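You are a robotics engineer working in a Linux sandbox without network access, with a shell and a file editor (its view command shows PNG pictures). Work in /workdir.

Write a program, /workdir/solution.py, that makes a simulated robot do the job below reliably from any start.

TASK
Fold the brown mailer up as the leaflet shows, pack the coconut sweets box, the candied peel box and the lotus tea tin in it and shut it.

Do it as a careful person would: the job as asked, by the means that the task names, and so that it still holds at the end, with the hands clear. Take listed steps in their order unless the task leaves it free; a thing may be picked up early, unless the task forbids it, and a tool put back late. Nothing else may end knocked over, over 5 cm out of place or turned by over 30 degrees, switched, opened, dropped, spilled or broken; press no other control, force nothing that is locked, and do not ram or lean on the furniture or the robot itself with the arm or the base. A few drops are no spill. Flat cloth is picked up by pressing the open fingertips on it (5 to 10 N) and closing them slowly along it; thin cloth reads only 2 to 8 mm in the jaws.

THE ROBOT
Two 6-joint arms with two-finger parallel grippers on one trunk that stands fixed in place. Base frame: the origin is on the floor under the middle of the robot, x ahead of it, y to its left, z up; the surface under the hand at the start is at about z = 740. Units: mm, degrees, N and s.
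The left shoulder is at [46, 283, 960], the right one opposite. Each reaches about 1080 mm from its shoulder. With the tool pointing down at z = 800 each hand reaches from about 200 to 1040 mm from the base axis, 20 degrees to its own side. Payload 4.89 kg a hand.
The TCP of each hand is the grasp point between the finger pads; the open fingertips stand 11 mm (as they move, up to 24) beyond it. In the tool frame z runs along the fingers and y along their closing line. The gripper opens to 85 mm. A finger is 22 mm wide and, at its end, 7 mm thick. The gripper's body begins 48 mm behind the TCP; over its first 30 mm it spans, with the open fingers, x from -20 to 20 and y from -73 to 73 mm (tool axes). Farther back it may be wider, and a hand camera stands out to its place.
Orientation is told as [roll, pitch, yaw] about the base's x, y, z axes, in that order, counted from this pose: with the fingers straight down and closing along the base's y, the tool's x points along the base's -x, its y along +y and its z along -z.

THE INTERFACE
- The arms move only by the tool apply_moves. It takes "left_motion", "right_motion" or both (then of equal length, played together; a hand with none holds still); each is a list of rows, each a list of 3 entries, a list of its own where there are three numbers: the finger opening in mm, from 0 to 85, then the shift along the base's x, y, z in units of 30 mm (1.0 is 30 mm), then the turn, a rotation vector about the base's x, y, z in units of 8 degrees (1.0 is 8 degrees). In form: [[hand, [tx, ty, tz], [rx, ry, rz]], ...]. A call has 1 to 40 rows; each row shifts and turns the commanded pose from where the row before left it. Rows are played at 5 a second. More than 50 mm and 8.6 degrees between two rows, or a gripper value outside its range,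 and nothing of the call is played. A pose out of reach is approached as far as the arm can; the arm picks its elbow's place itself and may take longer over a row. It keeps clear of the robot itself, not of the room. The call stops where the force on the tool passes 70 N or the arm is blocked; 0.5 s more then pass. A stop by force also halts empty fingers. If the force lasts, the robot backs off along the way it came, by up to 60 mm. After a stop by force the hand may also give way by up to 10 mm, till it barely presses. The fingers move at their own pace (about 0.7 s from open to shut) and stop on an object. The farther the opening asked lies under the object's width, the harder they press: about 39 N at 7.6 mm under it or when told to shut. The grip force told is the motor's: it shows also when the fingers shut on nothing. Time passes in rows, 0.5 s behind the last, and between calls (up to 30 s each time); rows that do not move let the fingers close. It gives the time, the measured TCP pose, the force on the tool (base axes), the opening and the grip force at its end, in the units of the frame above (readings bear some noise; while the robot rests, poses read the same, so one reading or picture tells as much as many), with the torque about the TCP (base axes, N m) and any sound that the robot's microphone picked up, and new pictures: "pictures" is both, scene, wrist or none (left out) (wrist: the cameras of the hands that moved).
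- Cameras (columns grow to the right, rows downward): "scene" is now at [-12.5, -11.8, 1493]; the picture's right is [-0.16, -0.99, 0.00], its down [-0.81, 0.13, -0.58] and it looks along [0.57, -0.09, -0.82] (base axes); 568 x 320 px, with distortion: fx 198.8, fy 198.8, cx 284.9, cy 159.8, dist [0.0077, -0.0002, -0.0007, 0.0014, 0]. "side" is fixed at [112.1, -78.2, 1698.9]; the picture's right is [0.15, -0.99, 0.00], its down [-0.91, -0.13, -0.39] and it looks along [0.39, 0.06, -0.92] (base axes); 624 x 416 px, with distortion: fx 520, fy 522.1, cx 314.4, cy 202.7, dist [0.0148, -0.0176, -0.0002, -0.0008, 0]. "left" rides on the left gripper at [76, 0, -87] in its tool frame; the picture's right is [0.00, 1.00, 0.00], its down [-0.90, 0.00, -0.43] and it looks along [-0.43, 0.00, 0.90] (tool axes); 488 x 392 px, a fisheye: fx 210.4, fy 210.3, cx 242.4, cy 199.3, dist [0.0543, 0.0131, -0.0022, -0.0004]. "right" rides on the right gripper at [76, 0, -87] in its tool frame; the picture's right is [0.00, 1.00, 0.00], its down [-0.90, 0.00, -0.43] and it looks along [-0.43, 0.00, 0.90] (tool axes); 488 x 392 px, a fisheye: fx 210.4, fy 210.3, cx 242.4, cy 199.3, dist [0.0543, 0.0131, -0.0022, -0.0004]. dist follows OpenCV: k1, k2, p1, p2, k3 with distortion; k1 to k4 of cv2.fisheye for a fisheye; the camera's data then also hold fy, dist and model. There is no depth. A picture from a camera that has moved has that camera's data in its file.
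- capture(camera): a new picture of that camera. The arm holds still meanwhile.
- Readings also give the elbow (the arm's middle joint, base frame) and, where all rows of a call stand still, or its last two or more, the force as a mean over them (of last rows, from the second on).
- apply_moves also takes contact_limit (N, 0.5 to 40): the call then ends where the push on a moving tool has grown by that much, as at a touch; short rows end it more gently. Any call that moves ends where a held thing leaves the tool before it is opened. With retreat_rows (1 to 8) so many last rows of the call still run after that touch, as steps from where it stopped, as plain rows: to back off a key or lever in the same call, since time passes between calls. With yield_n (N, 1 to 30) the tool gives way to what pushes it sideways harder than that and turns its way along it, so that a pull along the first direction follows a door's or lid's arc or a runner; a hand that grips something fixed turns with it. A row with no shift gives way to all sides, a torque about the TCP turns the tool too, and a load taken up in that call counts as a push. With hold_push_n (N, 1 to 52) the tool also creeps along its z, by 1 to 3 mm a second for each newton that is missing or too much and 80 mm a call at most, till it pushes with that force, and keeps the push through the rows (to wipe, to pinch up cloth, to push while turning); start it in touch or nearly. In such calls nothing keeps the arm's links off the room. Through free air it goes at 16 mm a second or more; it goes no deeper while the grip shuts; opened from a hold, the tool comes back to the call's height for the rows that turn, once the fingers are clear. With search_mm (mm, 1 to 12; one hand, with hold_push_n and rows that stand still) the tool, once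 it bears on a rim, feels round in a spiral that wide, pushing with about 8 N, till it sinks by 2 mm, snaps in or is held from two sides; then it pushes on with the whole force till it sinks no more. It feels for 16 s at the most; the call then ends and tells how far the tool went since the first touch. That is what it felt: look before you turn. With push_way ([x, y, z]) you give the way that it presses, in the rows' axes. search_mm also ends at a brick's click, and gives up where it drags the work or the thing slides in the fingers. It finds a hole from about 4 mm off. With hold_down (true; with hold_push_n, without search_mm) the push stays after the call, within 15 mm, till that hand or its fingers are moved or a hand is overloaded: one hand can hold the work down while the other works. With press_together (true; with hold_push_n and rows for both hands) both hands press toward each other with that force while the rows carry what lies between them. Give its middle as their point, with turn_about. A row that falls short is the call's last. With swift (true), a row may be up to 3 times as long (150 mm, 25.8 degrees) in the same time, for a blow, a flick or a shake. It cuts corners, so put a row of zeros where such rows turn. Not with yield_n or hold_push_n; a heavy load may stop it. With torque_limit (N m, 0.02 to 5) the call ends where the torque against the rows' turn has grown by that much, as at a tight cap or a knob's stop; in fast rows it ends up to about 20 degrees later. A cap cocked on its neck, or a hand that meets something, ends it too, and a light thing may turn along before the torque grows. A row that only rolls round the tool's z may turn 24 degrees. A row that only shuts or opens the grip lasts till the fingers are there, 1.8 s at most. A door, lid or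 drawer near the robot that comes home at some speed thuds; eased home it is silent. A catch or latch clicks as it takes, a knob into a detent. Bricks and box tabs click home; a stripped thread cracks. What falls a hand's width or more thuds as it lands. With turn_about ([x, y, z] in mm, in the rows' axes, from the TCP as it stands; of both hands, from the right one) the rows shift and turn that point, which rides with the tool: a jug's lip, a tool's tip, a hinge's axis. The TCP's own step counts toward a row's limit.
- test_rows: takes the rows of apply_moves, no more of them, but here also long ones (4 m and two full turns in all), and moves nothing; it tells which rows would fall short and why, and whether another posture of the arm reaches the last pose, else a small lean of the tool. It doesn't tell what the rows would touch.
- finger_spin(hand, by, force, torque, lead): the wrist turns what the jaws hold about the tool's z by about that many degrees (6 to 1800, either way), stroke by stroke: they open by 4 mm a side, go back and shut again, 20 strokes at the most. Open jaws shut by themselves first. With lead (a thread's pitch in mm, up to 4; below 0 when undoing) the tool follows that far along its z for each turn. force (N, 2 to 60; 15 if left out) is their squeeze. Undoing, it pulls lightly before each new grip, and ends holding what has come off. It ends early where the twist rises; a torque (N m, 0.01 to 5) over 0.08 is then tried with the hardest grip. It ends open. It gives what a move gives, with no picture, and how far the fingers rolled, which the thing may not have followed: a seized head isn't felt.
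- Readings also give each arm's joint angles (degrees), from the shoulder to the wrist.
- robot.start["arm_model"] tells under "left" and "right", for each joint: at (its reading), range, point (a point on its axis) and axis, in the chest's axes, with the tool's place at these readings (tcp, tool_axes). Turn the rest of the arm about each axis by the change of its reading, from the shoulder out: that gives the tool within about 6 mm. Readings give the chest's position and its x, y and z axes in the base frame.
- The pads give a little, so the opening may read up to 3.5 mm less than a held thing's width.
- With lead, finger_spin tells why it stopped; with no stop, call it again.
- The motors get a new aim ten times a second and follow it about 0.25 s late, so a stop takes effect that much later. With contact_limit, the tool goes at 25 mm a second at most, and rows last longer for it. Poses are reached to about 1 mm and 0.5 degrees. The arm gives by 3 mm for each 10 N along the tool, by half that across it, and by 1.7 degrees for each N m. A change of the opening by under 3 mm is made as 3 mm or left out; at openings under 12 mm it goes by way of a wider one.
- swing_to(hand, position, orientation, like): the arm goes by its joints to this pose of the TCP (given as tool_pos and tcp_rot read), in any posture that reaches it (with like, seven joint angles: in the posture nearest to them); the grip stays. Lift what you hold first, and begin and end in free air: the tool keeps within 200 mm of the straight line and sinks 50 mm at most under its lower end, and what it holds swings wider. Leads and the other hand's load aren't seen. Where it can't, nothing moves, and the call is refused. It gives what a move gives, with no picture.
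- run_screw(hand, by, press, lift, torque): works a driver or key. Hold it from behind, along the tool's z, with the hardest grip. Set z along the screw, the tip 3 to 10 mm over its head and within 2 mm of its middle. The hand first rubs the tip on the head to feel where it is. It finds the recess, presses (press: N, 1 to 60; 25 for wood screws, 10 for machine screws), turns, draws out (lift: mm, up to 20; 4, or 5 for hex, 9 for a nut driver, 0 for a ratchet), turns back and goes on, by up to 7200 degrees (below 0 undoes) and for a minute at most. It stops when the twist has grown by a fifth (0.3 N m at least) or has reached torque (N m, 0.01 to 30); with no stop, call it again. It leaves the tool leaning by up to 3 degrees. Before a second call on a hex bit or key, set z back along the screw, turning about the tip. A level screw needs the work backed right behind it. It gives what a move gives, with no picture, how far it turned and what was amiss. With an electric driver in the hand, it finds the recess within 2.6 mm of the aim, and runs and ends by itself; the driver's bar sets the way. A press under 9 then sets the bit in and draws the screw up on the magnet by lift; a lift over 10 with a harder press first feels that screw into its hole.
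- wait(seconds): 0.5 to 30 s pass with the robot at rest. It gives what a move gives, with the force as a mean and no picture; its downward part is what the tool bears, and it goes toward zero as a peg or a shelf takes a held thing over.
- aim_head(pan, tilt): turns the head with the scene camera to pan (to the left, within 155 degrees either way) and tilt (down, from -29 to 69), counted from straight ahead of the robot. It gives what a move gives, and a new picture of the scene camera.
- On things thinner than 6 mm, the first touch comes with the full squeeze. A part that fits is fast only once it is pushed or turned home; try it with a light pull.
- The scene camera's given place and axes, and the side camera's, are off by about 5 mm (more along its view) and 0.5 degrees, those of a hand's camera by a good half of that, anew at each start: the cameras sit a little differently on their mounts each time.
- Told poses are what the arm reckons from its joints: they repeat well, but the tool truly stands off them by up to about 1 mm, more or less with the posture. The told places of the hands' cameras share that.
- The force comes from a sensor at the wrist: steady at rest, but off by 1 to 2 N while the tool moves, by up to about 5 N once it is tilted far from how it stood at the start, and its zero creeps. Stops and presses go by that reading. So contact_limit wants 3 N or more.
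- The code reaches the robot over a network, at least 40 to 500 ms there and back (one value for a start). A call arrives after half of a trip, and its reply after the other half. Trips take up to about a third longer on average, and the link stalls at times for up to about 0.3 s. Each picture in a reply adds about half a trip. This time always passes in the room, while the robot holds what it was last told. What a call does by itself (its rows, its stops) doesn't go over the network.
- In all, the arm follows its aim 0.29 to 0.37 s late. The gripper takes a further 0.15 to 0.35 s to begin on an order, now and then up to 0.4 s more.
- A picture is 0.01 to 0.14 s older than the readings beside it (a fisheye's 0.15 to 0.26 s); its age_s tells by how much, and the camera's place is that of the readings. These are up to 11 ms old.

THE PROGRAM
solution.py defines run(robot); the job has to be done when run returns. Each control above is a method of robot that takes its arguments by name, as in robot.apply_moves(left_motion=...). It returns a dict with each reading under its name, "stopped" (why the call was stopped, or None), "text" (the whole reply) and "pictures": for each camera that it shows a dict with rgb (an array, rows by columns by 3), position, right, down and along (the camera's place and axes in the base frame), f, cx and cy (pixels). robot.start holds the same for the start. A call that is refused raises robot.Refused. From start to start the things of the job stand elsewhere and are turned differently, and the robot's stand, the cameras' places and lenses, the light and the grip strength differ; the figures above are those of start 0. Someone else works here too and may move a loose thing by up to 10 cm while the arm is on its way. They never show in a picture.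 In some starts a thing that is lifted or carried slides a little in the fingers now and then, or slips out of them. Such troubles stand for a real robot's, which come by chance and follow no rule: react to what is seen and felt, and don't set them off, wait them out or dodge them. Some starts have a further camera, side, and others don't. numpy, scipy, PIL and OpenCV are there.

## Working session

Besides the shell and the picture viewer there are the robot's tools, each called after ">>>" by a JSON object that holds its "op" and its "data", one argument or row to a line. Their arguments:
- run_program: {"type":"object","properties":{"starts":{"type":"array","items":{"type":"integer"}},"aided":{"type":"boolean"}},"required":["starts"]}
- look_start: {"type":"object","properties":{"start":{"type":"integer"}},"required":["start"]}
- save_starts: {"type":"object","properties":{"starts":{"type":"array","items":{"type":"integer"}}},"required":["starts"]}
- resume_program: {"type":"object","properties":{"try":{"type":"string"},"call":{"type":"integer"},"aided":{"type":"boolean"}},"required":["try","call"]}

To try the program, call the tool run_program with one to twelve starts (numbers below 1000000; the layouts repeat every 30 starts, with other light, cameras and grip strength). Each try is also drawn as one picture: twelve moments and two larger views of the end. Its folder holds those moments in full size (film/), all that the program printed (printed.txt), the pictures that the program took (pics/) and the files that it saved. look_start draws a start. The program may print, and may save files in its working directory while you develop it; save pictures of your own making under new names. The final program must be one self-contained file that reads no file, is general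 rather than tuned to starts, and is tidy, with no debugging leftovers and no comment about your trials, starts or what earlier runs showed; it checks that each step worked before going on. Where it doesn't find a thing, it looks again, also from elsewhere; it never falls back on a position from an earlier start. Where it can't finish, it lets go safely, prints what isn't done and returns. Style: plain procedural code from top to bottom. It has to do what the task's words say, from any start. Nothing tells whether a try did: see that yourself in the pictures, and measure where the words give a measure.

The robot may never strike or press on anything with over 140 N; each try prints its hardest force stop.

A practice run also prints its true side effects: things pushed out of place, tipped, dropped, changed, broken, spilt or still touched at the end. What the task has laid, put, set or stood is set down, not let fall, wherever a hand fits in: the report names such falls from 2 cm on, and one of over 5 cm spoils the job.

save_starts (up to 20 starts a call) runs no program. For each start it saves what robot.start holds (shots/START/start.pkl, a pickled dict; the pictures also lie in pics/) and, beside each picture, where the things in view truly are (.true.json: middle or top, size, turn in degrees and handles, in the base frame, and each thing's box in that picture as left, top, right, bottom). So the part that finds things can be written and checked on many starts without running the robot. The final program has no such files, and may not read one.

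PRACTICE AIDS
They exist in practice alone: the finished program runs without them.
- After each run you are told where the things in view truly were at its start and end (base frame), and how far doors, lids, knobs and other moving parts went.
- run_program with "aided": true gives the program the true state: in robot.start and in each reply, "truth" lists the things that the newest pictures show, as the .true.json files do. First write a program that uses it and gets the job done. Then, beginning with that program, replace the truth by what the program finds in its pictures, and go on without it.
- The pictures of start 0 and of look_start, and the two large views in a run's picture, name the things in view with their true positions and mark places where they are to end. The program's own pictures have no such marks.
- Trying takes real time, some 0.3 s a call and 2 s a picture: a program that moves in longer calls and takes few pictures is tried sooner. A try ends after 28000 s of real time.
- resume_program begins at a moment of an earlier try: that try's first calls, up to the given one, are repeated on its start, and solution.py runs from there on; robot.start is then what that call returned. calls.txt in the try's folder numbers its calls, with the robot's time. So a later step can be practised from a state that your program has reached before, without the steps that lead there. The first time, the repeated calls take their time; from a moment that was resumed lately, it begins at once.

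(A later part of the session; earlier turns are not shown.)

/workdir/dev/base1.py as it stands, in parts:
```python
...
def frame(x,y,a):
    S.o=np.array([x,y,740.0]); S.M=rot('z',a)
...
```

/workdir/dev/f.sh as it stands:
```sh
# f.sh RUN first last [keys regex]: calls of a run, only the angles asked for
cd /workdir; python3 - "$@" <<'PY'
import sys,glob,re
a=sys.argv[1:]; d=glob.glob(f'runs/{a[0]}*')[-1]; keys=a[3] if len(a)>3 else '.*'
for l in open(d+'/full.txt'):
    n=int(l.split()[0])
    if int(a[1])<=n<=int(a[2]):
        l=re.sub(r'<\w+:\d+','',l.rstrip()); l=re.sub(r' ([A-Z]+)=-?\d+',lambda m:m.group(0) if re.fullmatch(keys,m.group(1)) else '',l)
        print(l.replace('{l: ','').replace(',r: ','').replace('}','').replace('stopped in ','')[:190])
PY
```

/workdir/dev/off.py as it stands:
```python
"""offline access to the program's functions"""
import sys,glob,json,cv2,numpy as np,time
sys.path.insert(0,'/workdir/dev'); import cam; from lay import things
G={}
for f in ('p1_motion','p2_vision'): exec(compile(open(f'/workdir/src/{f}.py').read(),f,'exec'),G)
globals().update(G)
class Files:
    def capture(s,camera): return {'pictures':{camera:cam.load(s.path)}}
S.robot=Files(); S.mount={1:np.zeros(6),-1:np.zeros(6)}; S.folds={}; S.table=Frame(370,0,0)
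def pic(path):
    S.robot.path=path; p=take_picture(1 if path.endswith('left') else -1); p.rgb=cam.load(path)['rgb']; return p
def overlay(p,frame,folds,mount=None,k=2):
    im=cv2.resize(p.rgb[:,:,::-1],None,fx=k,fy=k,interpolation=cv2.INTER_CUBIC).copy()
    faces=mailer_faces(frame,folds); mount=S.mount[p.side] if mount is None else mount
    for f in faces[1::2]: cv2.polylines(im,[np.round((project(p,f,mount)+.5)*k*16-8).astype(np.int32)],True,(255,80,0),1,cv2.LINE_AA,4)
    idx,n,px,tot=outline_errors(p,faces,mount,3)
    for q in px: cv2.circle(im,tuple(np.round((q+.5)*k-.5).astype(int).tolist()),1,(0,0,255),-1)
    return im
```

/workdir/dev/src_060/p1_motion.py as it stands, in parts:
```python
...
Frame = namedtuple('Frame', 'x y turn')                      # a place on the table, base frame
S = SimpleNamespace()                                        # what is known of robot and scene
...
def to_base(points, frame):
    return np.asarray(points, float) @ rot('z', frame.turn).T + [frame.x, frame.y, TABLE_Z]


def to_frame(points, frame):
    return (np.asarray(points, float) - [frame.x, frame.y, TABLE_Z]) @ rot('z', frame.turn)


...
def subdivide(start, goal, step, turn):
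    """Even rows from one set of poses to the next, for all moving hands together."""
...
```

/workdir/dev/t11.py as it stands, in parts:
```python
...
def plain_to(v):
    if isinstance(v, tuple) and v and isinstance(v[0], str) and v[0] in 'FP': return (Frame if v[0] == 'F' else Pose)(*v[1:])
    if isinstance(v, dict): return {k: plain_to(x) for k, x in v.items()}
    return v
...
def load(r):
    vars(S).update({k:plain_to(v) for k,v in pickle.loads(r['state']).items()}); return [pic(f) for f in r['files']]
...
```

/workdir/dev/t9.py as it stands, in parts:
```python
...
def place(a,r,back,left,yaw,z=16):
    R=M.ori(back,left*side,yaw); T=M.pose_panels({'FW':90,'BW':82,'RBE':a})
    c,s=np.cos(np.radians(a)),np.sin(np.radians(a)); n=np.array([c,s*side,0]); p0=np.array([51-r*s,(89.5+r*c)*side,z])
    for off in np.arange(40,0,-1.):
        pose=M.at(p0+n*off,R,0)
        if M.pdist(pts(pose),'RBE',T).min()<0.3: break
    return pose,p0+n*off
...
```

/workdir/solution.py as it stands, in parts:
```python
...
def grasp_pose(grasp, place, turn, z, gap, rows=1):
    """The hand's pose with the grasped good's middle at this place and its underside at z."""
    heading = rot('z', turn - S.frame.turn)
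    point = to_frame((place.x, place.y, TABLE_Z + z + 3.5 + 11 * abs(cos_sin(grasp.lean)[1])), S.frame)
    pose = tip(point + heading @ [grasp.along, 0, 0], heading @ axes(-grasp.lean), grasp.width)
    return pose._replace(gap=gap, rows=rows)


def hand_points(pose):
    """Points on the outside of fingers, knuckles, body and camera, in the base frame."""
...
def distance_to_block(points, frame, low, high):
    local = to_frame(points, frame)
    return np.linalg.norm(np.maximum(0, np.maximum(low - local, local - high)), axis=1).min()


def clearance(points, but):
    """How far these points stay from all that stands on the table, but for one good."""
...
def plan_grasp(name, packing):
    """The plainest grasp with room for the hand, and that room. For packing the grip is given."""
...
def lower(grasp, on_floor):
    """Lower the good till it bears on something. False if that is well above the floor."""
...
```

```bash
cd /workdir && ls runs/065_start78; ls runs/065_start78/film; grep -n -A200 'STAGE 11' runs/065_start78/log.txt | cut -c1-200 | head -70
```

```text
calls.txt
film
film.png
full.txt
log.txt
pics
printed.txt
rec.pkl
solution.py
state0.txt
state1.txt
state10.txt
state11.txt
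state12.txt
state13.txt
state14.txt
state15.txt
state16.txt
state17.txt
state18.txt
state2.txt
state3.txt
state4.txt
state5.txt
state6.txt
state7.txt
state8.txt
state9.txt
00_0s.png
01_38s.png
02_62s.png
03_101s.png
04_155s.png
05_202s.png
06_284s.png
07_353s.png
08_486s.png
09_664s.png
10_739s.png
11_859s.png
43:STAGE 11 pack the lotus tea tin call 243 t=434.1
44-  lotu 247 pick_up sc0.85 at[377,-279],-0 err(-1.5,0.5,0) z12 tilt0
45-FORCED lotu box moved by -27 25
46-  look 255 carry_out sh0.88 moved(-14.6,22.3,7.7) err(0.1,-1.2,0.3) 
47-  look 269 is_packed sh0.92 moved(0.4,0.9,0.1) err(0.3,-0.3,0.4) 
48-  lotu 273 is_packed sc0.82 at[18,-54],7 err(-1.4,0.4,0) z15 tilt0
49-STAGE 12 pack the coconut sweets box call 273 t=484.6
50-  coco 277 pick_up sc0.95 at[242,258],-0 err(1.8,-1.9,-0) z11 tilt0
51-  jaws 282 coco True true off [-1.0, 1.0]
52-    0 MOVED 285 pack:1235 coconut [1.0, -2.0, -44.0] tilt 0
53-FORCED coco dropped at v 133 15
54-While trying to pack the coconut sweets box: it slipped out of the fingers.
55-  look 293 is_packed sh0.92 moved(-0.0,-0.2,-0.1) err(0.3,-0.4,0.3) 
56-  lotu 297 is_packed sc0.80 at[18,-54],7 err(-1.5,0.2,0) z15 tilt0
57-  coco 297 is_packed sc0.43 at[6,-56],11 err(44.8,-181.8,-11) z11 tilt0 MISSED
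58-  lotu 301 is_packed sc0.80 at[16,-54],7 err(-3.0,0.0,0) z15 tilt0
59-  coco 301 is_packed sc0.44 at[21,-56],-35 err(59.7,-179.9,-57) z11 tilt0 MISSED
60-  coco 305 locate sc0.59 at[106,132],22 err(0.8,1.2,-0) z11 tilt0 MISSED
61-  coco 309 locate sc0.70 at[104,132],20 err(-0.7,1.2,-2) z11 tilt0
62-  coco 313 locate sc0.42 at[175,164],-62 err(69.9,33.9,-84) z11 tilt0 MISSED
63-  coco 317 locate sc0.86 at[106,132],20 err(0.8,1.2,-2) z11 tilt0
64-RETRY is_packed ('coconut sweets box',) 317 LFE=89 LIW=86 LOW=90 LWT=93 RFE=89 ROW=90 RWT=91 box[0,0],-0
65-  coco 320 pick_up sc0.95 at[105,130],24 err(0.2,-0.1,2) z11 tilt0
66-  jaws 325 coco True true off [1.0, -0.0]
67-  coco 334 pick_up sc0.95 at[175,258],-2 err(1.3,-2.1,-0) z11 tilt0
68-  jaws 339 coco True true off [-1.0, 0.0]
69-  look 343 carry_out sh0.97 moved(-0.5,0.4,-0.0) err(-0.2,-0.1,0.2) 
70-  look 355 is_packed sh0.92 moved(-0.3,0.3,0.0) err(0.0,-0.2,0.3) 
71-  lotu 359 is_packed sc0.85 at[19,-56],7 err(-0.1,-0.8,0) z15 tilt0
72-  coco 359 is_packed sc0.96 at[2,51],5 err(1.0,-1.3,-2) z14 tilt0
73-STAGE 13 pack the candied peel box call 359 t=607.1
74-  cand 363 pick_up sc0.97 at[275,-228],-0 err(-1.3,-0.1,-0) z10 tilt0
75-  jaws 368 cand True true off [1.0, 1.0]
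76-    0 MOVED 371 pack:1235 candied [-2.0, -1.0, -43.0] tilt 0
77-FORCED cand dropped at v -136 37
78-While trying to pack the candied peel box: it slipped out of the fingers.
79-  look 379 is_packed sh0.87 moved(0.2,0.2,-0.1) err(0.2,0.0,0.2) 
80-  lotu 383 is_packed sc0.86 at[19,-55],7 err(-0.0,-0.7,0) z15 tilt0
81-  coco 383 is_packed sc0.96 at[1,51],7 err(-0.2,-1.3,0) z14 tilt0
82-  cand 383 is_packed sc0.01 at[-32,-33],81 err(-28.4,99.3,38) z10 tilt0 MISSED
83-  lotu 387 is_packed sc0.80 at[16,-52],7 err(-3.4,1.9,0) z15 tilt0
84-  coco 387 is_packed sc0.94 at[1,52],7 err(-0.4,0.2,0) z14 tilt0
85-  cand 387 is_packed sc0.00 at[-50,-87],-3 err(-39.5,43.4,-46) z10 tilt0 MISSED
86-  cand 391 locate sc0.73 at[139,-134],44 err(-0.4,-1.5,1) z10 tilt0
87-  cand 395 locate sc0.71 at[138,-134],44 err(-1.9,-1.5,1) z10 tilt0
88-  cand 399 locate sc0.27 at[162,-125],-74 err(22.2,7.4,63) z10 tilt0 MISSED
89-  cand 403 locate sc0.87 at[139,-132],42 err(-0.4,0.0,-1) z10 tilt0
90-RETRY is_packed ('candied peel box',) 403 LFE=89 LIW=86 LOW=90 LWT=93 RFE=89 ROW=90 RWT=91 box[0,0],-0
91-  cand 407 pick_up sc0.95 at[139,-134],44 err(-0.5,-1.4,1) z10 tilt0
92-  jaws 412 cand True true off [2.0, -0.0]
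93-  look 416 carry_out sh0.88 moved(0.2,-1.0,0.1) err(0.5,-0.9,0.3) 
94-  look 424 is_packed sh0.93 moved(0.2,-0.5,0.2) err(0.5,-0.5,0.4) 
95-  lotu 428 is_packed sc0.85 at[18,-54],7 err(-1.3,0.2,0) z15 tilt0
96-  coco 428 is_packed sc0.97 at[1,53],5 err(-0.3,-0.3,-2) z14 tilt0
97-  cand 428 is_packed sc0.88 at[6,-6],7 err(1.7,-1.7,-1) z13 tilt0
98-STAGE 14 place the mailer for shutting call 428 t=702.5
99-  look 432 stands_for_packing sh0.94 moved(-0.1,0.2,-0.1) err(0.3,-0.3,0.2) 
100-STAGE 15 fold the left wing call 432 t=705.2
101-  look 444 wing_is_folded sh0.94 moved(-0.5,-0.2,-0.4) err(-0.1,0.4,-0.1) LLW=95/94
102-STAGE 16 fold the right wing call 444 t=735.7
103-  look 456 wing_is_folded sh0.94 moved(-0.2,0.6,-0.3) err(0.6,0.0,0.5) RLW=97/94
104-STAGE 17 crease the tuck flap call 456 t=766.7
105-  look 474 tuck_flap_is_creased sh0.99 moved(0.8,0.4,-0.6) err(0.4,-0.5,-0.1) TF=56/57
106-STAGE 18 shut the lid call 474 t=805.3
107-  look 490 lid_is_shut sh1.00 moved(-0.0,0.3,4.7) err(0.3,-0.2,-0.4) L=89 TF=90
108-  look 494 lid_is_shut sh0.88 moved(-0.2,-0.1,-0.1) err(0.1,-0.3,-0.5) L=90 TF=90
109-DONE LBE=89 LFE=89 LIW=86 LLW=94 LOW=90 LWT=93 RBE=89 RIW=89 RLW=94 ROW=90 RWT=90 box[0,0],0 LID (91.4, 88.1) t 858.9
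```

```bash
cd /workdir && sh dev/f.sh 065_start78 285 430 'XX' | cut -c1-150
```

```text
285 t503 pack:1235 [0,1,0][1,1,-1] g42.1,60.0 box[0,0],-0
286 t504 pack:1235 [0,0,0][0,1,-1] g0.0,60.0 box[0,0],-0
287 t506 let_go:177 [0,0,0][0,1,-1] g0.0,60.0 box[0,0],-0
288 t508 let_go:186 [-1,1,-1][1,0,-1] g0.0,60.0 box[0,0],-0
289 t509 let_go:187 [0,0,0][0,1,-1] g0.0,60.0 box[0,0],-0
290 t511 inspect:551 [-1,1,0][0,1,0] g60.5,60.0 box[0,0],-0
291 t512 inspect:552 [-1,0,0][0,1,0] g60.5,60.0 box[0,0],-0
294 t515 is_packed:1257 [-1,1,0][0,0,0] g60.5,60.0 box[0,0],-0
295 t516 is_packed:1258 [-1,1,0][0,1,0] g60.5,60.0 box[0,0],-0
297 t518 is_packed:1259 [0,0,0][0,1,0] g60.5,60.0 box[0,0],-0
298 t520 is_packed:1257 [-1,1,0][1,0,0] g60.5,60.0 box[0,0],-0
299 t521 is_packed:1258 [-1,1,0][0,0,0] g60.5,60.0 box[0,0],-0
301 t523 is_packed:1259 [0,0,0][1,1,0] g60.5,60.0 box[0,0],-0
302 t526 look_over_table:563 [0,0,0][1,0,0] g85.1,84.9 box[0,0],-0
303 t527 look_over_table:565 [0,1,0][1,0,0] g85.1,84.9 box[0,0],-0
306 t529 look_over_table:563 [1,1,0][1,0,0] g85.1,84.9 box[0,0],-0
307 t530 look_over_table:565 [0,0,-1][1,0,0] g85.1,84.9 box[0,0],-0
310 t533 look_over_table:563 [0,1,0][1,0,0] g85.1,84.9 box[0,0],-0
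311 t534 look_over_table:565 [0,1,0][1,0,0] g85.1,84.9 box[0,0],-0
314 t538 look_over_table:563 [-1,1,0][1,0,0] g85.1,84.9 box[0,0],-0
315 t539 look_over_table:565 [-1,1,0][1,0,0] g85.1,84.9 box[0,0],-0
318 t544 pick_up:1094 [0,1,-1][1,0,0] g85.1,84.9 box[0,0],-0
319 t545 pick_up:1095 [0,1,-1][1,0,0] g85.1,84.9 box[0,0],-0
321 t546 pick_up:1102 [-1,1,0][1,0,0] g85.1,84.9 box[0,0],-0
322 t549 pick_up:1103 [0,1,-1][1,0,0] g85.1,84.9 box[0,0],-0
323 t551 pick_up:1105 [-1,1,2][1,0,0] g70.4,84.9 box[0,0],-0
324 t552 pick_up:1106 [-1,1,2][1,0,0] g70.4,84.9 box[0,0],-0
326 t554 pick_up:1109 [-1,1,-2][1,0,0] g70.4,84.9 box[0,0],-0
327 t556 move_aside:1169 [-1,1,-2][1,0,0] g70.4,84.9 box[0,0],-0
328 t558 lower:1124 [0,1,-1][1,0,0] g70.4,84.9 box[0,0],-0 STOP row 9 (left hand): the force on the tool changed by as much as w
329 t560 move_aside:1171 [-1,1,-1][1,0,0] g85.1,84.9 box[0,0],-0
330 t561 move_aside:1172 [-1,2,-2][1,0,0] g85.1,84.9 box[0,0],-0
331 t566 pack:1222 [-1,1,0][1,0,0] g60.5,60.0 box[0,0],-0
332 t567 pick_up:1094 [0,1,0][0,1,-1] g56.4,60.0 box[0,0],-0
333 t568 pick_up:1095 [-1,0,0][1,1,-1] g56.4,60.0 box[0,0],-0
335 t570 pick_up:1102 [0,1,1][0,0,-1] g56.4,60.0 box[0,0],-0
336 t572 pick_up:1103 [-1,0,0][1,1,-1] g56.4,60.0 box[0,0],-0
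337 t574 pick_up:1105 [0,0,0][0,0,0] g36.1,60.0 box[0,0],-0
338 t575 pick_up:1106 [0,0,1][0,1,0] g36.1,60.0 box[0,0],-0
340 t576 pick_up:1109 [0,0,-1][1,1,-1] g36.1,60.0 box[0,0],-0
341 t581 pack:1235 [0,0,0][0,0,-1] g36.1,60.0 box[0,0],-0
342 t582 pack:1236 [0,1,0][1,0,-1] g36.1,60.0 box[0,0],-0
344 t587 lower:1124 [0,0,0][1,1,-1] g36.1,60.0 box[0,0],-0 STOP row 16 (left hand): the force on the tool changed by as much as
345 t588 pack:1245 [-1,1,0][0,0,-1] g42.8,60.0 box[0,0],-0
346 t590 pack:1246 [-1,1,0][1,0,-1] g42.8,60.0 box[0,0],-0
347 t592 nudge:1202 [-1,1,1][1,1,-1] g0.0,60.0 box[0,0],-0
348 t594 nudge:1203 [0,0,0][1,1,-1] g0.0,60.0 box[0,0],-0
349 t596 nudge:1204 [-1,1,0][1,1,-1] g0.0,60.0 box[0,0],-0
350 t597 nudge:1205 [-1,1,0][1,1,-1] g0.0,60.0 box[0,0],-0
351 t599 nudge:1206 [0,0,0][1,1,0] g60.7,60.0 box[0,0],-0
352 t600 inspect:551 [-1,0,0][1,1,0] g60.7,60.0 box[0,0],-0
353 t601 inspect:552 [-1,0,0][1,0,0] g60.7,60.0 box[0,0],-0
356 t603 is_packed:1257 [1,1,0][0,1,-1] g60.7,60.0 box[0,0],-0
357 t604 is_packed:1258 [0,1,0][1,1,-1] g60.7,60.0 box[0,0],-0
359 t607 is_packed:1259 [0,0,0][1,0,-1] g60.7,60.0 box[0,0],-0
360 t609 pack:1222 [0,1,0][1,0,-1] g60.7,60.0 box[0,0],-0
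361 t610 pick_up:1094 [0,0,0][1,1,0] g60.7,55.9 box[0,0],-0
362 t611 pick_up:1095 [0,1,0][1,0,-1] g60.7,55.9 box[0,0],-0
364 t613 pick_up:1102 [0,1,0][1,0,-1] g60.7,55.9 box[0,0],-0
365 t615 pick_up:1103 [0,1,0][1,0,0] g60.7,55.9 box[0,0],-0
366 t617 pick_up:1105 [0,1,0][1,1,0] g60.7,36.1 box[0,0],-0
367 t618 pick_up:1106 [0,1,0][1,1,0] g60.7,36.1 box[0,0],-0
369 t620 pick_up:1109 [0,1,0][1,0,-2] g60.7,36.1 box[0,0],-0
370 t624 pack:1235 [0,1,1][1,0,-1] g60.7,36.1 box[0,0],-0
371 t625 pack:1235 [0,0,0][1,1,-1] g60.7,42.1 box[0,0],-0
372 t627 pack:1235 [0,1,0][1,0,-1] g60.7,0.0 box[0,0],-0
373 t629 let_go:177 [0,0,0][1,0,-1] g60.7,0.0 box[0,0],-0
374 t630 let_go:186 [-1,1,-1][1,0,-1] g60.7,0.0 box[0,0],-0
375 t632 let_go:187 [-1,1,-1][1,0,-1] g60.7,0.0 box[0,0],-0
376 t634 inspect:551 [0,0,1][1,0,-1] g60.7,60.0 box[0,0],-0
377 t635 inspect:552 [0,0,1][1,0,0] g60.7,60.0 box[0,0],-0
380 t638 is_packed:1257 [0,1,0][1,0,-1] g60.7,60.0 box[0,0],-0
381 t639 is_packed:1258 [0,1,0][1,0,-1] g60.7,60.0 box[0,0],-0
383 t641 is_packed:1259 [0,0,0][1,0,0] g60.7,60.0 box[0,0],-0
384 t643 is_packed:1257 [0,0,0][2,0,-1] g60.7,60.0 box[0,0],-0
385 t644 is_packed:1258 [0,0,0][1,0,-1] g60.7,60.0 box[0,0],-0
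387 t647 is_packed:1259 [0,1,0][1,0,-1] g60.7,60.0 box[0,0],-0
388 t650 look_over_table:563 [0,1,0][1,0,-1] g85.1,85.1 box[0,0],-0
389 t651 look_over_table:565 [0,0,0][1,0,-1] g85.1,85.1 box[0,0],-0
392 t654 look_over_table:563 [-1,0,-1][1,0,0] g85.1,85.1 box[0,0],-0
393 t655 look_over_table:565 [-1,0,0][1,0,0] g85.1,85.1 box[0,0],-0
396 t658 look_over_table:563 [1,0,0][2,0,-1] g85.1,85.1 box[0,0],-0
397 t660 look_over_table:565 [0,0,0][2,0,0] g85.1,85.1 box[0,0],-0
400 t663 look_over_table:563 [-1,1,0][1,0,0] g85.1,85.1 box[0,0],-0
401 t664 look_over_table:565 [0,1,1][1,0,0] g85.1,85.1 box[0,0],-0
404 t667 pack:1222 [1,0,1][1,1,0] g60.5,60.5 box[0,0],-0
405 t669 pick_up:1094 [1,0,0][1,0,0] g60.5,56.4 box[0,0],-0
406 t670 pick_up:1095 [1,0,0][1,1,0] g60.5,56.4 box[0,0],-0
408 t672 pick_up:1102 [0,0,0][1,0,0] g60.5,56.4 box[0,0],-0
409 t674 pick_up:1103 [0,0,0][1,0,0] g60.5,56.4 box[0,0],-0
410 t676 pick_up:1105 [0,0,0][1,0,1] g60.5,36.1 box[0,0],-0
411 t678 pick_up:1106 [0,0,0][1,1,0] g60.5,36.1 box[0,0],-0
413 t679 pick_up:1109 [0,0,0][1,1,-1] g60.5,36.1 box[0,0],-0
414 t685 pack:1235 [0,0,0][1,0,-1] g60.5,36.1 box[0,0],-0
415 t686 pack:1236 [0,0,0][1,0,-1] g60.5,36.1 box[0,0],-0
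417 t690 lower:1124 [0,0,0][1,0,1] g60.5,36.1 box[0,0],-0 STOP row 16 (right hand): the force on the tool changed by as much as
418 t692 pack:1245 [0,0,0][1,0,0] g60.5,42.8 box[0,0],-0
419 t694 pack:1246 [0,0,0][1,0,-1] g60.5,42.8 box[0,0],-0
420 t695 pack:1249 [0,0,0][1,1,-1] g60.5,60.0 box[0,0],-0
421 t696 inspect:551 [0,1,0][1,1,-1] g60.5,60.0 box[0,0],-0
422 t698 inspect:552 [0,1,0][1,1,0] g60.5,60.0 box[0,0],-0
425 t700 is_packed:1257 [0,1,0][0,0,0] g60.5,60.0 box[0,1],-0
426 t701 is_packed:1258 [0,0,0][1,0,-1] g60.5,60.0 box[0,1],-0
428 t702 is_packed:1259 [0,1,0][1,0,0] g60.5,60.0 box[0,1],-0
429 t704 inspect:551 [0,0,0][1,0,0] g60.5,60.0 box[0,1],-0
430 t705 inspect:552 [0,1,1][1,0,0] g60.5,60.0 box[0,1],-0
```

View /workdir/runs/065_start78/film.png

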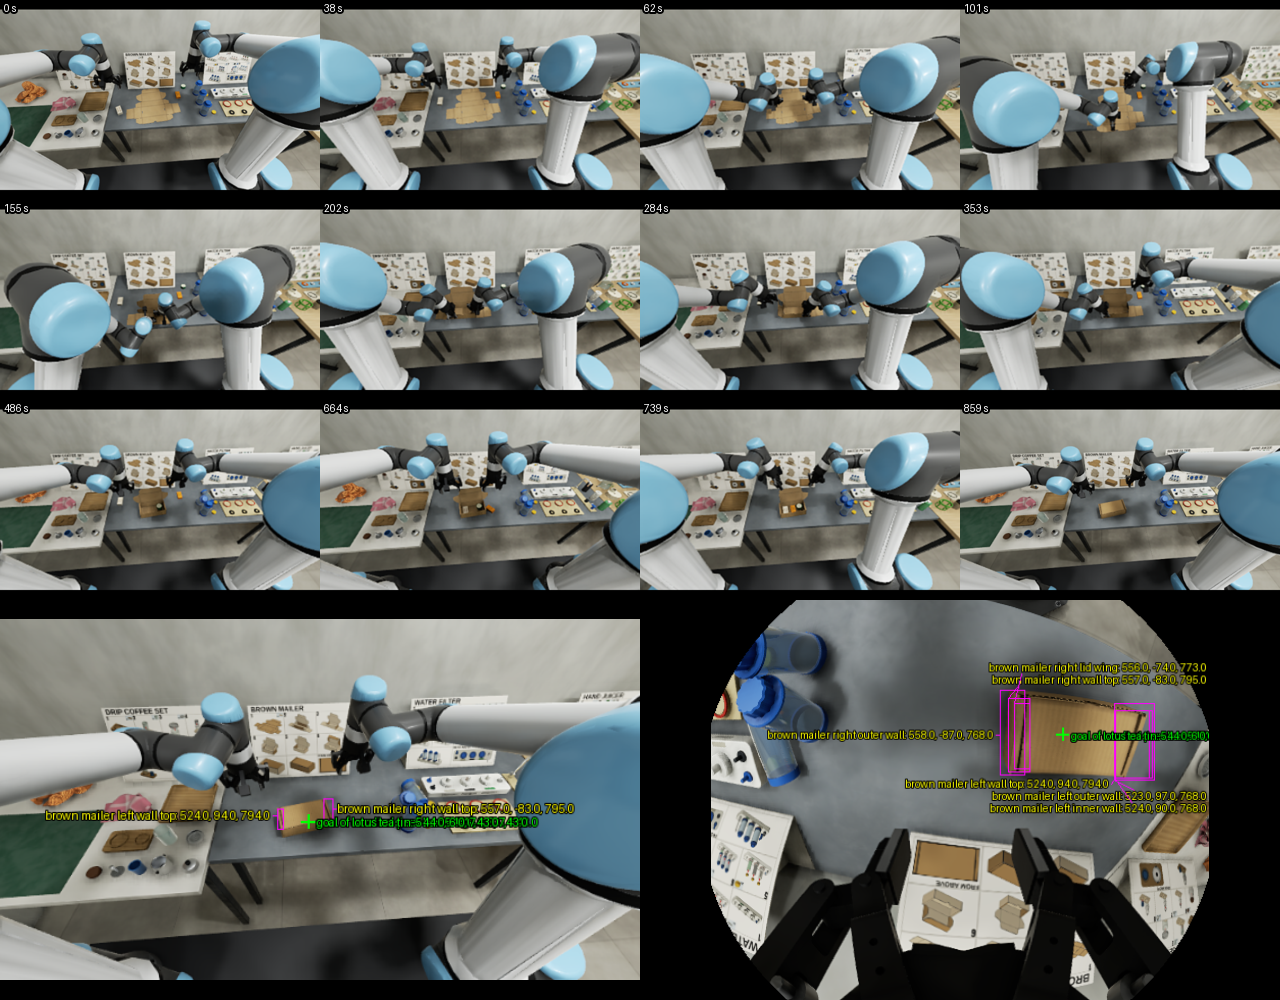

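```bash
cd /workdir && python3 - <<'E'
import pickle
r=pickle.load(open('runs/065_start78/rec.pkl','rb'))
last=None
for x in r:
    t=x['truth']
    h={n:(v['centre'],v.get('tilt')) for n,v in t.items() if 'hous' in n.lower() or 'filter' in n.lower()}
    if h!=last: print(x['kind'],x['pics'],x.get('where',x.get('name')),h); last=h
print(list(r[0]['truth'].keys()))
E
head -12 runs/065_start78/log.txt; cat runs/065_start78/printed.txt | tail
```

```text
good [2, 3, 4, 5, 6, 7] lotus tea tin {}
good [10] candied peel box {'filter housing': ([596.0, -378.0, 807.0], 0)}
mailer [16, 17] find_mailer:1394<inspect:552 {'filter housing': ([491.0, -378.0, 807.0], 0)}
mailer [20, 21] find_mailer:1394<inspect:552 {}
good [43] lotus tea tin {'filter housing': ([596.0, -378.0, 807.0], 0)}
mailer [44] find_mailer:1394<pack:1236 {}
good [54, 55] coconut sweets box {'filter housing': ([558.0, -369.0, 812.0], 30)}
good [56, 57] coconut sweets box {'filter housing': ([486.0, -379.0, 809.0], 4)}
good [58, 59] coconut sweets box {}
good [70] candied peel box {'filter housing': ([558.0, -369.0, 812.0], 30)}
mailer [72, 73] find_mailer:1394<inspect:552 {}
good [76, 77] candied peel box {'filter housing': ([558.0, -369.0, 812.0], 30)}
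good [78, 79] candied peel box {'filter housing': ([486.0, -379.0, 809.0], 4)}
good [80, 81] candied peel box {}
['brown mailer', 'coconut sweets box', 'brown mailer inside', 'candied peel box', 'lotus tea tin', 'brown mailer left back ear', 'brown mailer right wall top', 'brown mailer right back ear', 'brown mailer right inner wall', 'brown mailer right outer wall', 'brown mailer left wall top', 'brown mailer left outer wall', 'brown mailer left inner wall', 'brown mailer left lid wing', 'brown mailer right lid wing', 'brown mailer right front ear']
STAGE 0 survey call 0 t=0.0
  lotu 16 locate sc0.93 at[378,-281],-0 err(-0.5,-1.5,0) z12 tilt0
  coco 16 locate sc0.90 at[151,255],22 err(-0.7,-1.0,-1) z11 tilt0
  cand 16 locate sc0.83 at[280,-214],2 err(-2.7,1.4,1) z10 tilt0
  table [402.2, 1.1, -0.2] blank [539.5, -3.5, 4.8] 3
STAGE 1 clear the work place call 16 t=14.2
  coco 19 pick_up sc0.96 at[153,254],24 err(1.5,-1.2,1) z11 tilt0
  jaws 24 coco True true off [-1.0, 1.0]
  cand 32 pick_up sc0.97 at[282,-214],-0 err(-0.7,0.5,-1) z10 tilt0
  jaws 37 cand True true off [1.0, 1.0]
  lotu 46 locate sc0.93 at[378,-281],-0 err(-0.5,-1.5,0) z12 tilt0
  coco 46 locate sc0.96 at[241,259],-0 err(1.3,-0.9,-0) z11 tilt0
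```

```bash
cd /workdir && sh dev/f.sh 065_start78 236 272 'XX' | cut -c1-150; cat dev/t11.py | head -60; grep -n '' runs/065_start78/calls.txt | sed -n 244,258p | cut -c1-400
```

```text
236 t430 inspect:551 [0,1,-1][0,1,0] g60.0,60.0 box[0,0],0
237 t431 inspect:552 [0,1,-1][0,1,-1] g60.0,60.0 box[0,0],0
240 t433 inspect:551 [0,1,0][0,1,0] g60.0,60.0 box[0,1],0
241 t434 inspect:552 [0,1,0][0,1,0] g60.0,60.0 box[0,1],0
244 t436 pack:1222 [0,1,0][0,1,0] g60.0,60.0 box[0,1],0
245 t439 pick_up:1094 [0,0,0][0,1,1] g60.0,63.9 box[0,1],0
246 t440 pick_up:1095 [-1,1,0][0,1,1] g60.0,63.9 box[0,1],0
248 t442 pick_up:1102 [-1,1,0][1,0,1] g60.0,63.9 box[0,1],0
249 t444 pick_up:1103 [-1,1,0][1,1,2] g60.0,63.7 box[0,1],0
250 t446 pick_up:1105 [-1,1,-1][0,0,2] g60.0,43.7 box[0,1],0
251 t448 pick_up:1109 [-1,1,0][1,0,0] g60.0,43.7 box[0,1],0
252 t449 pack:1235 [-1,1,-1][1,0,1] g60.0,43.7 box[0,1],0
253 t455 pack:1235 [0,1,0][-1,1,-1] g60.0,43.7 box[-15,23],7
254 t456 pack:1236 [0,1,0][0,1,-1] g60.0,43.7 box[-15,23],7
256 t459 pack:1238 [-1,1,0][0,1,-1] g60.0,43.7 box[-15,23],7
257 t461 pack:1240 [0,1,0][0,1,-1] g60.0,43.7 box[0,1],-0
258 t465 lower:1124 [0,1,0][0,1,0] g60.0,43.7 box[0,1],-0 STOP row 16 (right hand): the force on the tool changed by as much as
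259 t466 pack:1245 [0,1,0][0,1,0] g60.0,51.3 box[0,1],-0
260 t468 pack:1246 [0,1,0][0,1,-1] g60.0,51.3 box[0,1],-0
261 t470 nudge:1202 [0,1,0][0,1,0] g60.0,0.0 box[0,1],-0
262 t472 nudge:1203 [0,1,0][0,1,0] g60.0,0.0 box[0,1],-0
263 t474 nudge:1204 [0,1,0][0,1,-1] g60.0,0.0 box[0,1],-0
264 t475 nudge:1205 [0,0,0][1,0,-1] g60.0,0.0 box[0,1],-0
265 t477 nudge:1206 [0,0,0][0,1,-1] g60.0,60.0 box[0,1],-0
266 t478 inspect:551 [0,1,0][0,1,-1] g60.0,60.0 box[0,1],-0
267 t480 inspect:552 [0,1,0][0,1,0] g60.0,60.0 box[0,1],-0
270 t482 is_packed:1257 [0,1,0][1,1,-1] g60.0,60.0 box[0,0],-0
271 t483 is_packed:1258 [0,0,0][0,1,0] g60.0,60.0 box[0,0],-0
import sys,pickle,glob; sys.path.insert(0,'/workdir/dev')
from off import *
import off
def plain_to(v):
    if isinstance(v, tuple) and v and isinstance(v[0], str) and v[0] in 'FP': return (Frame if v[0] == 'F' else Pose)(*v[1:])
    if isinstance(v, dict): return {k: plain_to(x) for k, x in v.items()}
    return v
def records(run):
    d=glob.glob(f'/workdir/runs/{run}*')[0]; files=sorted((f[:-4] for f in glob.glob(d+'/pics/*.png')),key=lambda f:int(f.split('/')[-1].split('_')[0]))
    files=[f for f in files if int(f.split('/')[-1].split('_')[0])>0]
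    for r in pickle.load(open(d+'/rec.pkl','rb')):
        r['files']=[files[i] for i in r['pics'] if i<len(files)]; yield r
def load(r):
    vars(S).update({k:plain_to(v) for k,v in pickle.loads(r['state']).items()}); return [pic(f) for f in r['files']]
if __name__=='__main__':
    R=[r for r in records('049') if r['kind']=='good']
    ims=[]
    for i in (2,5,11):
        r=R[i]; P=load(r); print(r['name'],r['files'])
        p=P[-1]; im=p.rgb[:,:,::-1].copy(); im[np.isnan(p.hidden)]=im[np.isnan(p.hidden)]//2+np.array([100,0,100],np.uint8); ims.append(im)
    cv2.imwrite('/workdir/v/a.png',np.hstack(ims))
244:244 436.2 s apply_moves
245:245 439.3 s apply_moves
246:246 440.4 s wait
247:247 440.5 s capture
248:248 442.1 s apply_moves
249:249 444.2 s apply_moves
250:250 446.3 s apply_moves
251:251 447.6 s apply_moves
252:252 449.1 s apply_moves
253:253 454.9 s apply_moves
254:254 456.0 s wait
255:255 456.1 s capture
256:256 458.6 s apply_moves
257:257 460.9 s apply_moves
258:258 465.0 s apply_moves
```

```bash
cd /workdir && cat dev/off.py | head -30; cat dev/t24.py; cat dev/ed.py
```

```text
"""offline access to the program's functions"""
import sys,glob,json,cv2,numpy as np,time
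sys.path.insert(0,'/workdir/dev'); import cam; from lay import things
G={}
for f in ('p1_motion','p2_vision'): exec(compile(open(f'/workdir/src/{f}.py').read(),f,'exec'),G)
globals().update(G)
class Files:
    def capture(s,camera): return {'pictures':{camera:cam.load(s.path)}}
S.robot=Files(); S.mount={1:np.zeros(6),-1:np.zeros(6)}; S.folds={}; S.table=Frame(370,0,0)
def pic(path):
    S.robot.path=path; p=take_picture(1 if path.endswith('left') else -1); p.rgb=cam.load(path)['rgb']; return p
def overlay(p,frame,folds,mount=None,k=2):
    im=cv2.resize(p.rgb[:,:,::-1],None,fx=k,fy=k,interpolation=cv2.INTER_CUBIC).copy()
    faces=mailer_faces(frame,folds); mount=S.mount[p.side] if mount is None else mount
    for f in faces[1::2]: cv2.polylines(im,[np.round((project(p,f,mount)+.5)*k*16-8).astype(np.int32)],True,(255,80,0),1,cv2.LINE_AA,4)
    idx,n,px,tot=outline_errors(p,faces,mount,3)
    for q in px: cv2.circle(im,tuple(np.round((q+.5)*k-.5).astype(int).tolist()),1,(0,0,255),-1)
    return im
import sys; sys.path.insert(0,'/workdir/dev')
from t11 import *
for f in ('p3_steps','p4_goods'): exec(compile(open(f'/workdir/src/{f}.py').read(),f,'exec'),G)
globals().update(G)
d=glob.glob('/workdir/runs/064*')[0]
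R=[r for r in pickle.load(open(d+'/rec.pkl','rb')) if r['kind']=='good' and r['name']==CANDIED and r['args'][1]==(-70,70)]
r=R[-2]; vars(S).update({k:plain_to(v) for k,v in pickle.loads(r['state']).items()})
place=S.goods[CANDIED]; print(to_frame((place.x,place.y,0),S.frame),place.turn,S.frame.turn,S.packed, [to_frame(h,S.frame).round() for h in S.housings])
for k in (0,90,180,270):
    turn=wrap(place.turn+k)
    if abs(turn)>140: continue
    print(round(turn),[round(clearance(np.vstack([hand_points(grasp_pose(Grasp(-1,place,turn,lean,0,66 if k%180 else 36),place,turn,z,85 if k%180 else 56)) for z in (0,20,40)]),CANDIED),1) for lean in (0,-12,12,-24,24)])
print(plan_grasp(CANDIED,False))
def edit(p, pairs):
    p='/workdir/src/'+p; s=open(p).read()
    for a,b in pairs:
        if isinstance(a,tuple): a=s[s.index(a[0]):s.index(a[1],s.index(a[0]))]
        assert s.count(a)==1,(p,a,s.count(a))
        s=s.replace(a,b)
    open(p,'w').write(s)
```

```bash
cd /workdir && grep -A100 'STAGE 11' runs/065_start79/log.txt | cut -c1-190 | head -75
```

```text
STAGE 11 pack the lotus tea tin call 277 t=476.9
  lotu 281 pick_up sc0.88 at[216,-268],0 err(0.7,-2.3,0) z12 tilt0
    0 MOVED 287 pack:1235 lotus t [-3.0, 5.0, -44.0] tilt 0
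FORCED lotu dropped at v -134 28
While trying to pack the lotus tea tin: it slipped out of the fingers.
  look 295 is_packed sh0.91 moved(-0.2,0.4,-0.2) err(1.0,-0.1,-0.4) 
  lotu 299 is_packed sc0.00 at[-50,-87],-0 err(-31.5,43.2,0) z12 tilt0 MISSED
  lotu 303 is_packed sc0.00 at[-50,-87],-0 err(-31.5,43.2,0) z12 tilt0 MISSED
  lotu 307 locate sc0.83 at[138,-125],0 err(0.2,-0.8,0) z12 tilt0
RETRY is_packed ('lotus tea tin',) 307 LBE=89 LOW=90 LWT=90 RBE=89 RWT=92 box[-1,0],0
  lotu 311 pick_up sc0.78 at[136,-123],0 err(-0.8,1.2,0) z12 tilt0
  look 318 carry_out sh0.89 moved(-0.4,-0.7,0.3) err(0.6,-0.8,-0.1) 
  look 330 is_packed sh0.93 moved(0.2,-0.3,0.2) err(1.3,-0.4,-0.2) 
  lotu 334 is_packed sc0.67 at[22,-54],-0 err(1.1,-0.5,0) z15 tilt0
STAGE 12 pack the coconut sweets box call 334 t=563.8
  coco 338 pick_up sc0.95 at[242,258],0 err(3.2,-1.8,0) z11 tilt0
  jaws 343 coco True true off [-3.0, -0.0]
FORCED coco box moved by -4 36
  look 348 carry_out sh0.94 moved(-3.8,28.3,0.4) err(1.3,0.1,0.2) 
  look 364 is_packed sh0.92 moved(0.3,0.0,0.0) err(1.6,0.1,0.2) 
  lotu 368 is_packed sc0.69 at[22,-54],0 err(0.8,-0.8,0) z15 tilt0
  coco 368 is_packed sc0.96 at[1,53],2 err(1.4,-0.4,0) z14 tilt0
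STAGE 13 pack the candied peel box call 368 t=614.8
  cand 372 pick_up sc0.97 at[291,-245],0 err(-0.3,0.7,-1) z10 tilt0
  jaws 377 cand True true off [1.0, 0.0]
FORCED cand box moved by -47 -21
    0 MOVED 380 pack:1235 candied [-81.0, 16.0, -40.0] tilt 0
    380 t632 pack:1235 {l: [0,1,1],r: [-1,1,0]} g60.0,17.2 LWT=90 RBE=89 RFE=89 RIW=87 ROW=90 RWT=92 box[-48,-21],-0 STOP stopped in row 7 (right hand): the held thing left the tool; the com
While trying to pack the candied peel box: it slipped out of the fingers.
  look 387 is_packed sh0.96 moved(-46.4,-20.4,-0.1) err(1.8,0.2,0.1) 
  lotu 391 is_packed sc0.70 at[-15,51],0 err(-36.8,104.2,0) z15 tilt0 MISSED
  coco 391 is_packed sc0.97 at[1,52],2 err(1.7,-0.3,0) z14 tilt0
  cand 391 is_packed sc0.00 at[-50,-30],16 err(-103.2,193.1,16) z10 tilt0 MISSED
  lotu 395 is_packed sc0.69 at[-15,51],0 err(-36.8,104.2,0) z15 tilt0 MISSED
  coco 395 is_packed sc0.96 at[-1,52],2 err(0.2,-0.3,0) z14 tilt0
  cand 395 is_packed sc0.00 at[-50,-87],-10 err(-103.1,136.1,-10) z10 tilt0 MISSED
  cand 399 locate sc0.78 at[211,-224],2 err(0.7,1.2,2) z10 tilt0
  cand 403 locate sc0.76 at[210,-222],-4 err(-0.8,2.7,-4) z10 tilt0
  cand 407 locate sc0.91 at[212,-224],2 err(2.2,1.2,2) z10 tilt0
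RETRY is_packed ('candied peel box',) 407 BW=89 LBE=89 LWT=90 RBE=89 RWT=92 box[-2,0],-0
    409 t667 nudge:1203<pack:1213 {l: [0,0,0],r: [0,1,1]} g85.2,0.0 BW=91 L=5 LBE=89 LFE=89 LIW=90 LOW=90 LWT=89 RBE=89 TF=3 box[-97,-7],31 STOP stopped in row 2 (right hand): the force on t
  cand 415 pick_up sc0.97 at[210,-225],0 err(-0.2,0.1,0) z10 tilt0
  jaws 420 cand True true off [0.0, 1.0]
    0 MOVED 422 pack:1235 brown m [-17.0, 117.0, 0.0] tilt 0
    0 MOVED 422 pack:1235 coconut [-48.0, 87.0, 0.0] tilt 0
    0 MOVED 422 pack:1235 lotus t [11.0, 159.0, 0.0] tilt 0
  look 424 carry_out sh0.43 moved(-140.1,65.9,63.5) err(2.6,0.9,-0.5) 
  look 432 is_packed sh0.83 moved(-139.1,65.6,65.0) err(1.6,0.6,0.0) 
  lotu 436 is_packed sc0.96 at[23,-58],65 err(3.6,1.2,0) z15 tilt0
  coco 436 is_packed sc0.96 at[-2,52],67 err(1.2,1.0,0) z14 tilt0
  cand 436 is_packed sc0.03 at[4,85],81 err(-219.2,109.3,81) z10 tilt0 MISSED
  lotu 440 is_packed sc0.86 at[22,-56],65 err(0.2,1.2,0) z15 tilt0
  coco 440 is_packed sc0.96 at[-2,54],67 err(-0.2,1.6,0) z14 tilt0
  cand 440 is_packed sc0.01 at[-2,82],81 err(-219.0,102.6,81) z10 tilt0 MISSED
  cand 444 locate sc0.88 at[163,-16],-4 err(1.7,-9.3,-4) z10 tilt0 MISSED
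RETRY is_packed ('candied peel box',) 444 RBE=89 RIW=87 ROW=90 RWT=92 box[-1,1],-0
  look 451 hold_at sh0.83 moved(1.6,1.7,0.3) err(1.6,-0.1,0.3) 
  look 456 place_for_packing sh0.85 moved(-0.6,0.3,-0.3) err(1.0,0.2,-0.0) 
  look 463 hold_at sh0.72 moved(0.7,-0.9,-0.4) err(1.7,0.3,-0.4) 
  look 466 hold_at sh0.91 moved(0.4,-0.4,-0.3) err(1.4,0.8,-0.3) 
  look 471 place_for_packing sh0.82 moved(0.1,-0.3,0.0) err(1.5,0.4,-0.3) 
While trying to pack the candied peel box: the hand has no room at the candied peel box.
  look 478 is_packed sh0.83 moved(-0.1,0.1,-0.1) err(1.5,0.6,-0.4) 
  lotu 482 is_packed sc0.74 at[22,-57],-0 err(1.0,0.4,0) z15 tilt0
  coco 482 is_packed sc0.93 at[-5,52],2 err(1.9,-0.9,-1) z14 tilt0
  cand 482 is_packed sc0.00 at[-50,-27],16 err(-101.7,144.0,1) z10 tilt0 MISSED
  lotu 486 is_packed sc0.69 at[20,-56],-0 err(-0.5,1.9,0) z15 tilt0
  coco 486 is_packed sc0.95 at[-6,53],2 err(0.4,-0.9,-1) z14 tilt0
  cand 486 is_packed sc0.00 at[-50,-9],16 err(-101.6,162.0,1) z10 tilt0 MISSED
  cand 490 locate sc0.83 at[210,-104],16 err(1.2,2.2,1) z10 tilt0
RETRY is_packed ('candied peel box',) 490 BW=90 LBE=89 LIW=90 LOW=90 LWT=89 box[-1,-1],0
  look 497 hold_at sh0.85 moved(0.8,-0.4,-0.2) err(1.8,-0.2,-0.2) 
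  look 502 place_for_packing sh0.86 moved(-0.3,-0.0,-0.1) err(1.5,-0.2,-0.4) 
  cand 505 pick_up sc0.96 at[209,-105],12 err(-0.4,3.0,-3) z10 tilt0
    507 t804 pick_up:1103<move_aside:1163 {l: [0,1,0],r: [-1,1,3]} g60.0,84.8 BW=90 FW=90 RBE=89 RFE=89 RIW=87 ROW=90 RWT=92 box[-1,0],0 STOP stopped in row 6 (right hand): the force on the 
```

```bash
cd /workdir && cat > dev/t26.py <<'E'
"""clearance of the packing carry to the things around, for many places of the goods"""
import sys; sys.path.insert(0,'/workdir/dev')
from t11 import *
for f in ('p3_steps','p4_goods'): exec(compile(open(f'/workdir/src/{f}.py').read(),f,'exec'),G)
globals().update(G)
seen=set(); out=[]
for d in sorted(glob.glob('/workdir/runs/0[56][0-9]_*')):
    try: R=[r for r in pickle.load(open(d+'/rec.pkl','rb')) if r['kind']=='good' and r['args'][1]==(-70,70)]
    except Exception as e: continue
    for r in R:
        vars(S).update({k:plain_to(v) for k,v in pickle.loads(r['state']).items()})
        if S.folds.get('back',0)<10 or not hasattr(S,'housings'): continue
        name=r['name']; key=(d.split('_')[-1],name)
        if key in seen: continue
        seen.add(key)
        grasp,room=plan_grasp(name,True); side=grasp.side
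        if room<3: continue
        def at(u, v, z, turn=0, gap=0):
            return grasp_pose(grasp, Frame(*to_base((u, v, 0), S.frame)[:2], 0), S.frame.turn + turn, z, gap)
        abreast = min(to_frame((grasp.place.x, grasp.place.y, 0), S.frame)[0], 200)
        res=[]
        for lane in (240,225,210):
            way=[grasp_pose(grasp,grasp.place,grasp.turn,34,0),at(abreast, lane * side, 40, grasp.turn - S.frame.turn), at(-20, lane * side, 40)]
            P=[]
            for a,b in zip(way,way[1:]): P+=[p[0] for p in subdivide({0:a},{0:b},10,5)]
            pts=np.vstack([hand_points(p._replace(gap=grasp.width)) for p in P])
            h=min([distance_to_block(pts,Frame(*cap[:2], S.table.turn), (-27, -29, 0), (27, 29, 136)) for cap in S.housings]+[999])
            m=min(distance_to_block(pts,*b) for b in [(S.frame, (-52, -95, 0), (52, 95, 57)), (S.frame, (44, -128, 54), (58, 128, 200))])
            res.append((round(h),round(m),round(clearance(pts,name))))
        out.append((res[0][2],d.split('/')[-1],name[:4],np.round(to_frame((grasp.place.x,grasp.place.y,0),S.table)[:2]).astype(int).tolist(),round(grasp.turn),round(room),res))
for o in sorted(out)[:28]: print(*o[1:])
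print(len(out))
E
python3 dev/t26.py
```

```text
051_start3 lotu [328, -298] -60 27 [(38, 0, 0), (39, 0, 0), (39, 0, 0)]
054_start0 cand [206, -287] -130 26 [(37, 0, 0), (38, 0, 0), (38, 0, 0)]
054_start2 cand [212, -298] -104 27 [(41, 0, 0), (42, 0, 0), (42, 0, 0)]
056_start46 cand [112, -292] -122 17 [(29, 0, 0), (33, 0, 0), (33, 0, 0)]
057_start54 cand [241, -287] -134 22 [(26, 0, 0), (34, 0, 0), (33, 0, 0)]
057_start54 coco [319, 212] 80 22 [(441, 0, 0), (441, 0, 0), (435, 0, 0)]
057_start58 cand [300, -288] -60 35 [(42, 0, 0), (47, 0, 0), (47, 0, 0)]
058_start60 cand [205, -288] -130 22 [(33, 0, 0), (34, 0, 0), (34, 0, 0)]
058_start62 cand [214, -296] -106 28 [(42, 0, 0), (43, 0, 0), (42, 0, 0)]
058_start63 lotu [328, -299] -60 25 [(36, 0, 0), (38, 0, 0), (38, 0, 0)]
063_start76 cand [114, -292] -122 20 [(33, 0, 0), (35, 0, 0), (36, 0, 0)]
065_start78 lotu [378, -281] 90 20 [(0, 65, 0), (0, 52, 0), (0, 39, 0)]
065_start81 lotu [360, -263] 90 14 [(2, 65, 2), (4, 52, 4), (6, 39, 6)]
057_start51 lotu [361, -264] 90 14 [(4, 65, 4), (4, 52, 4), (7, 39, 7)]
056_start48 lotu [376, -285] 15 13 [(7, 39, 7), (11, 24, 11), (14, 9, 9)]
063_start70 cand [175, -276] 2 4 [(8, 87, 8), (9, 82, 9), (9, 74, 9)]
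063_start76 lotu [324, -276] -45 27 [(31, 12, 12), (40, 0, 0), (40, 0, 0)]
053_start5 coco [240, 199] 0 15 [(484, 15, 15), (483, 15, 15), (483, 9, 9)]
063_start74 coco [325, 199] -2 14 [(484, 15, 15), (483, 15, 15), (482, 9, 9)]
056_start50 coco [331, 274] 48 23 [(482, 16, 16), (467, 3, 3), (452, 0, 0)]
058_start65 coco [241, 198] 0 16 [(483, 16, 16), (482, 16, 16), (482, 9, 9)]
065_start77 coco [313, 265] 44 30 [(489, 16, 16), (474, 7, 7), (459, 0, 0)]
065_start80 coco [330, 271] 48 24 [(485, 16, 16), (470, 4, 4), (455, 0, 0)]
054_start7 coco [240, 199] 0 15 [(484, 18, 18), (483, 18, 18), (483, 18, 18)]
056_start47 coco [312, 262] 44 28 [(490, 18, 18), (475, 7, 7), (460, 0, 0)]
056_start49 cand [82, -304] -26 13 [(18, 87, 18), (18, 82, 18), (18, 71, 18)]
056_start44 coco [327, 198] 0 19 [(483, 19, 19), (481, 19, 19), (482, 9, 9)]
063_start67 coco [240, 199] 0 16 [(484, 19, 19), (483, 19, 19), (483, 19, 19)]
148
```

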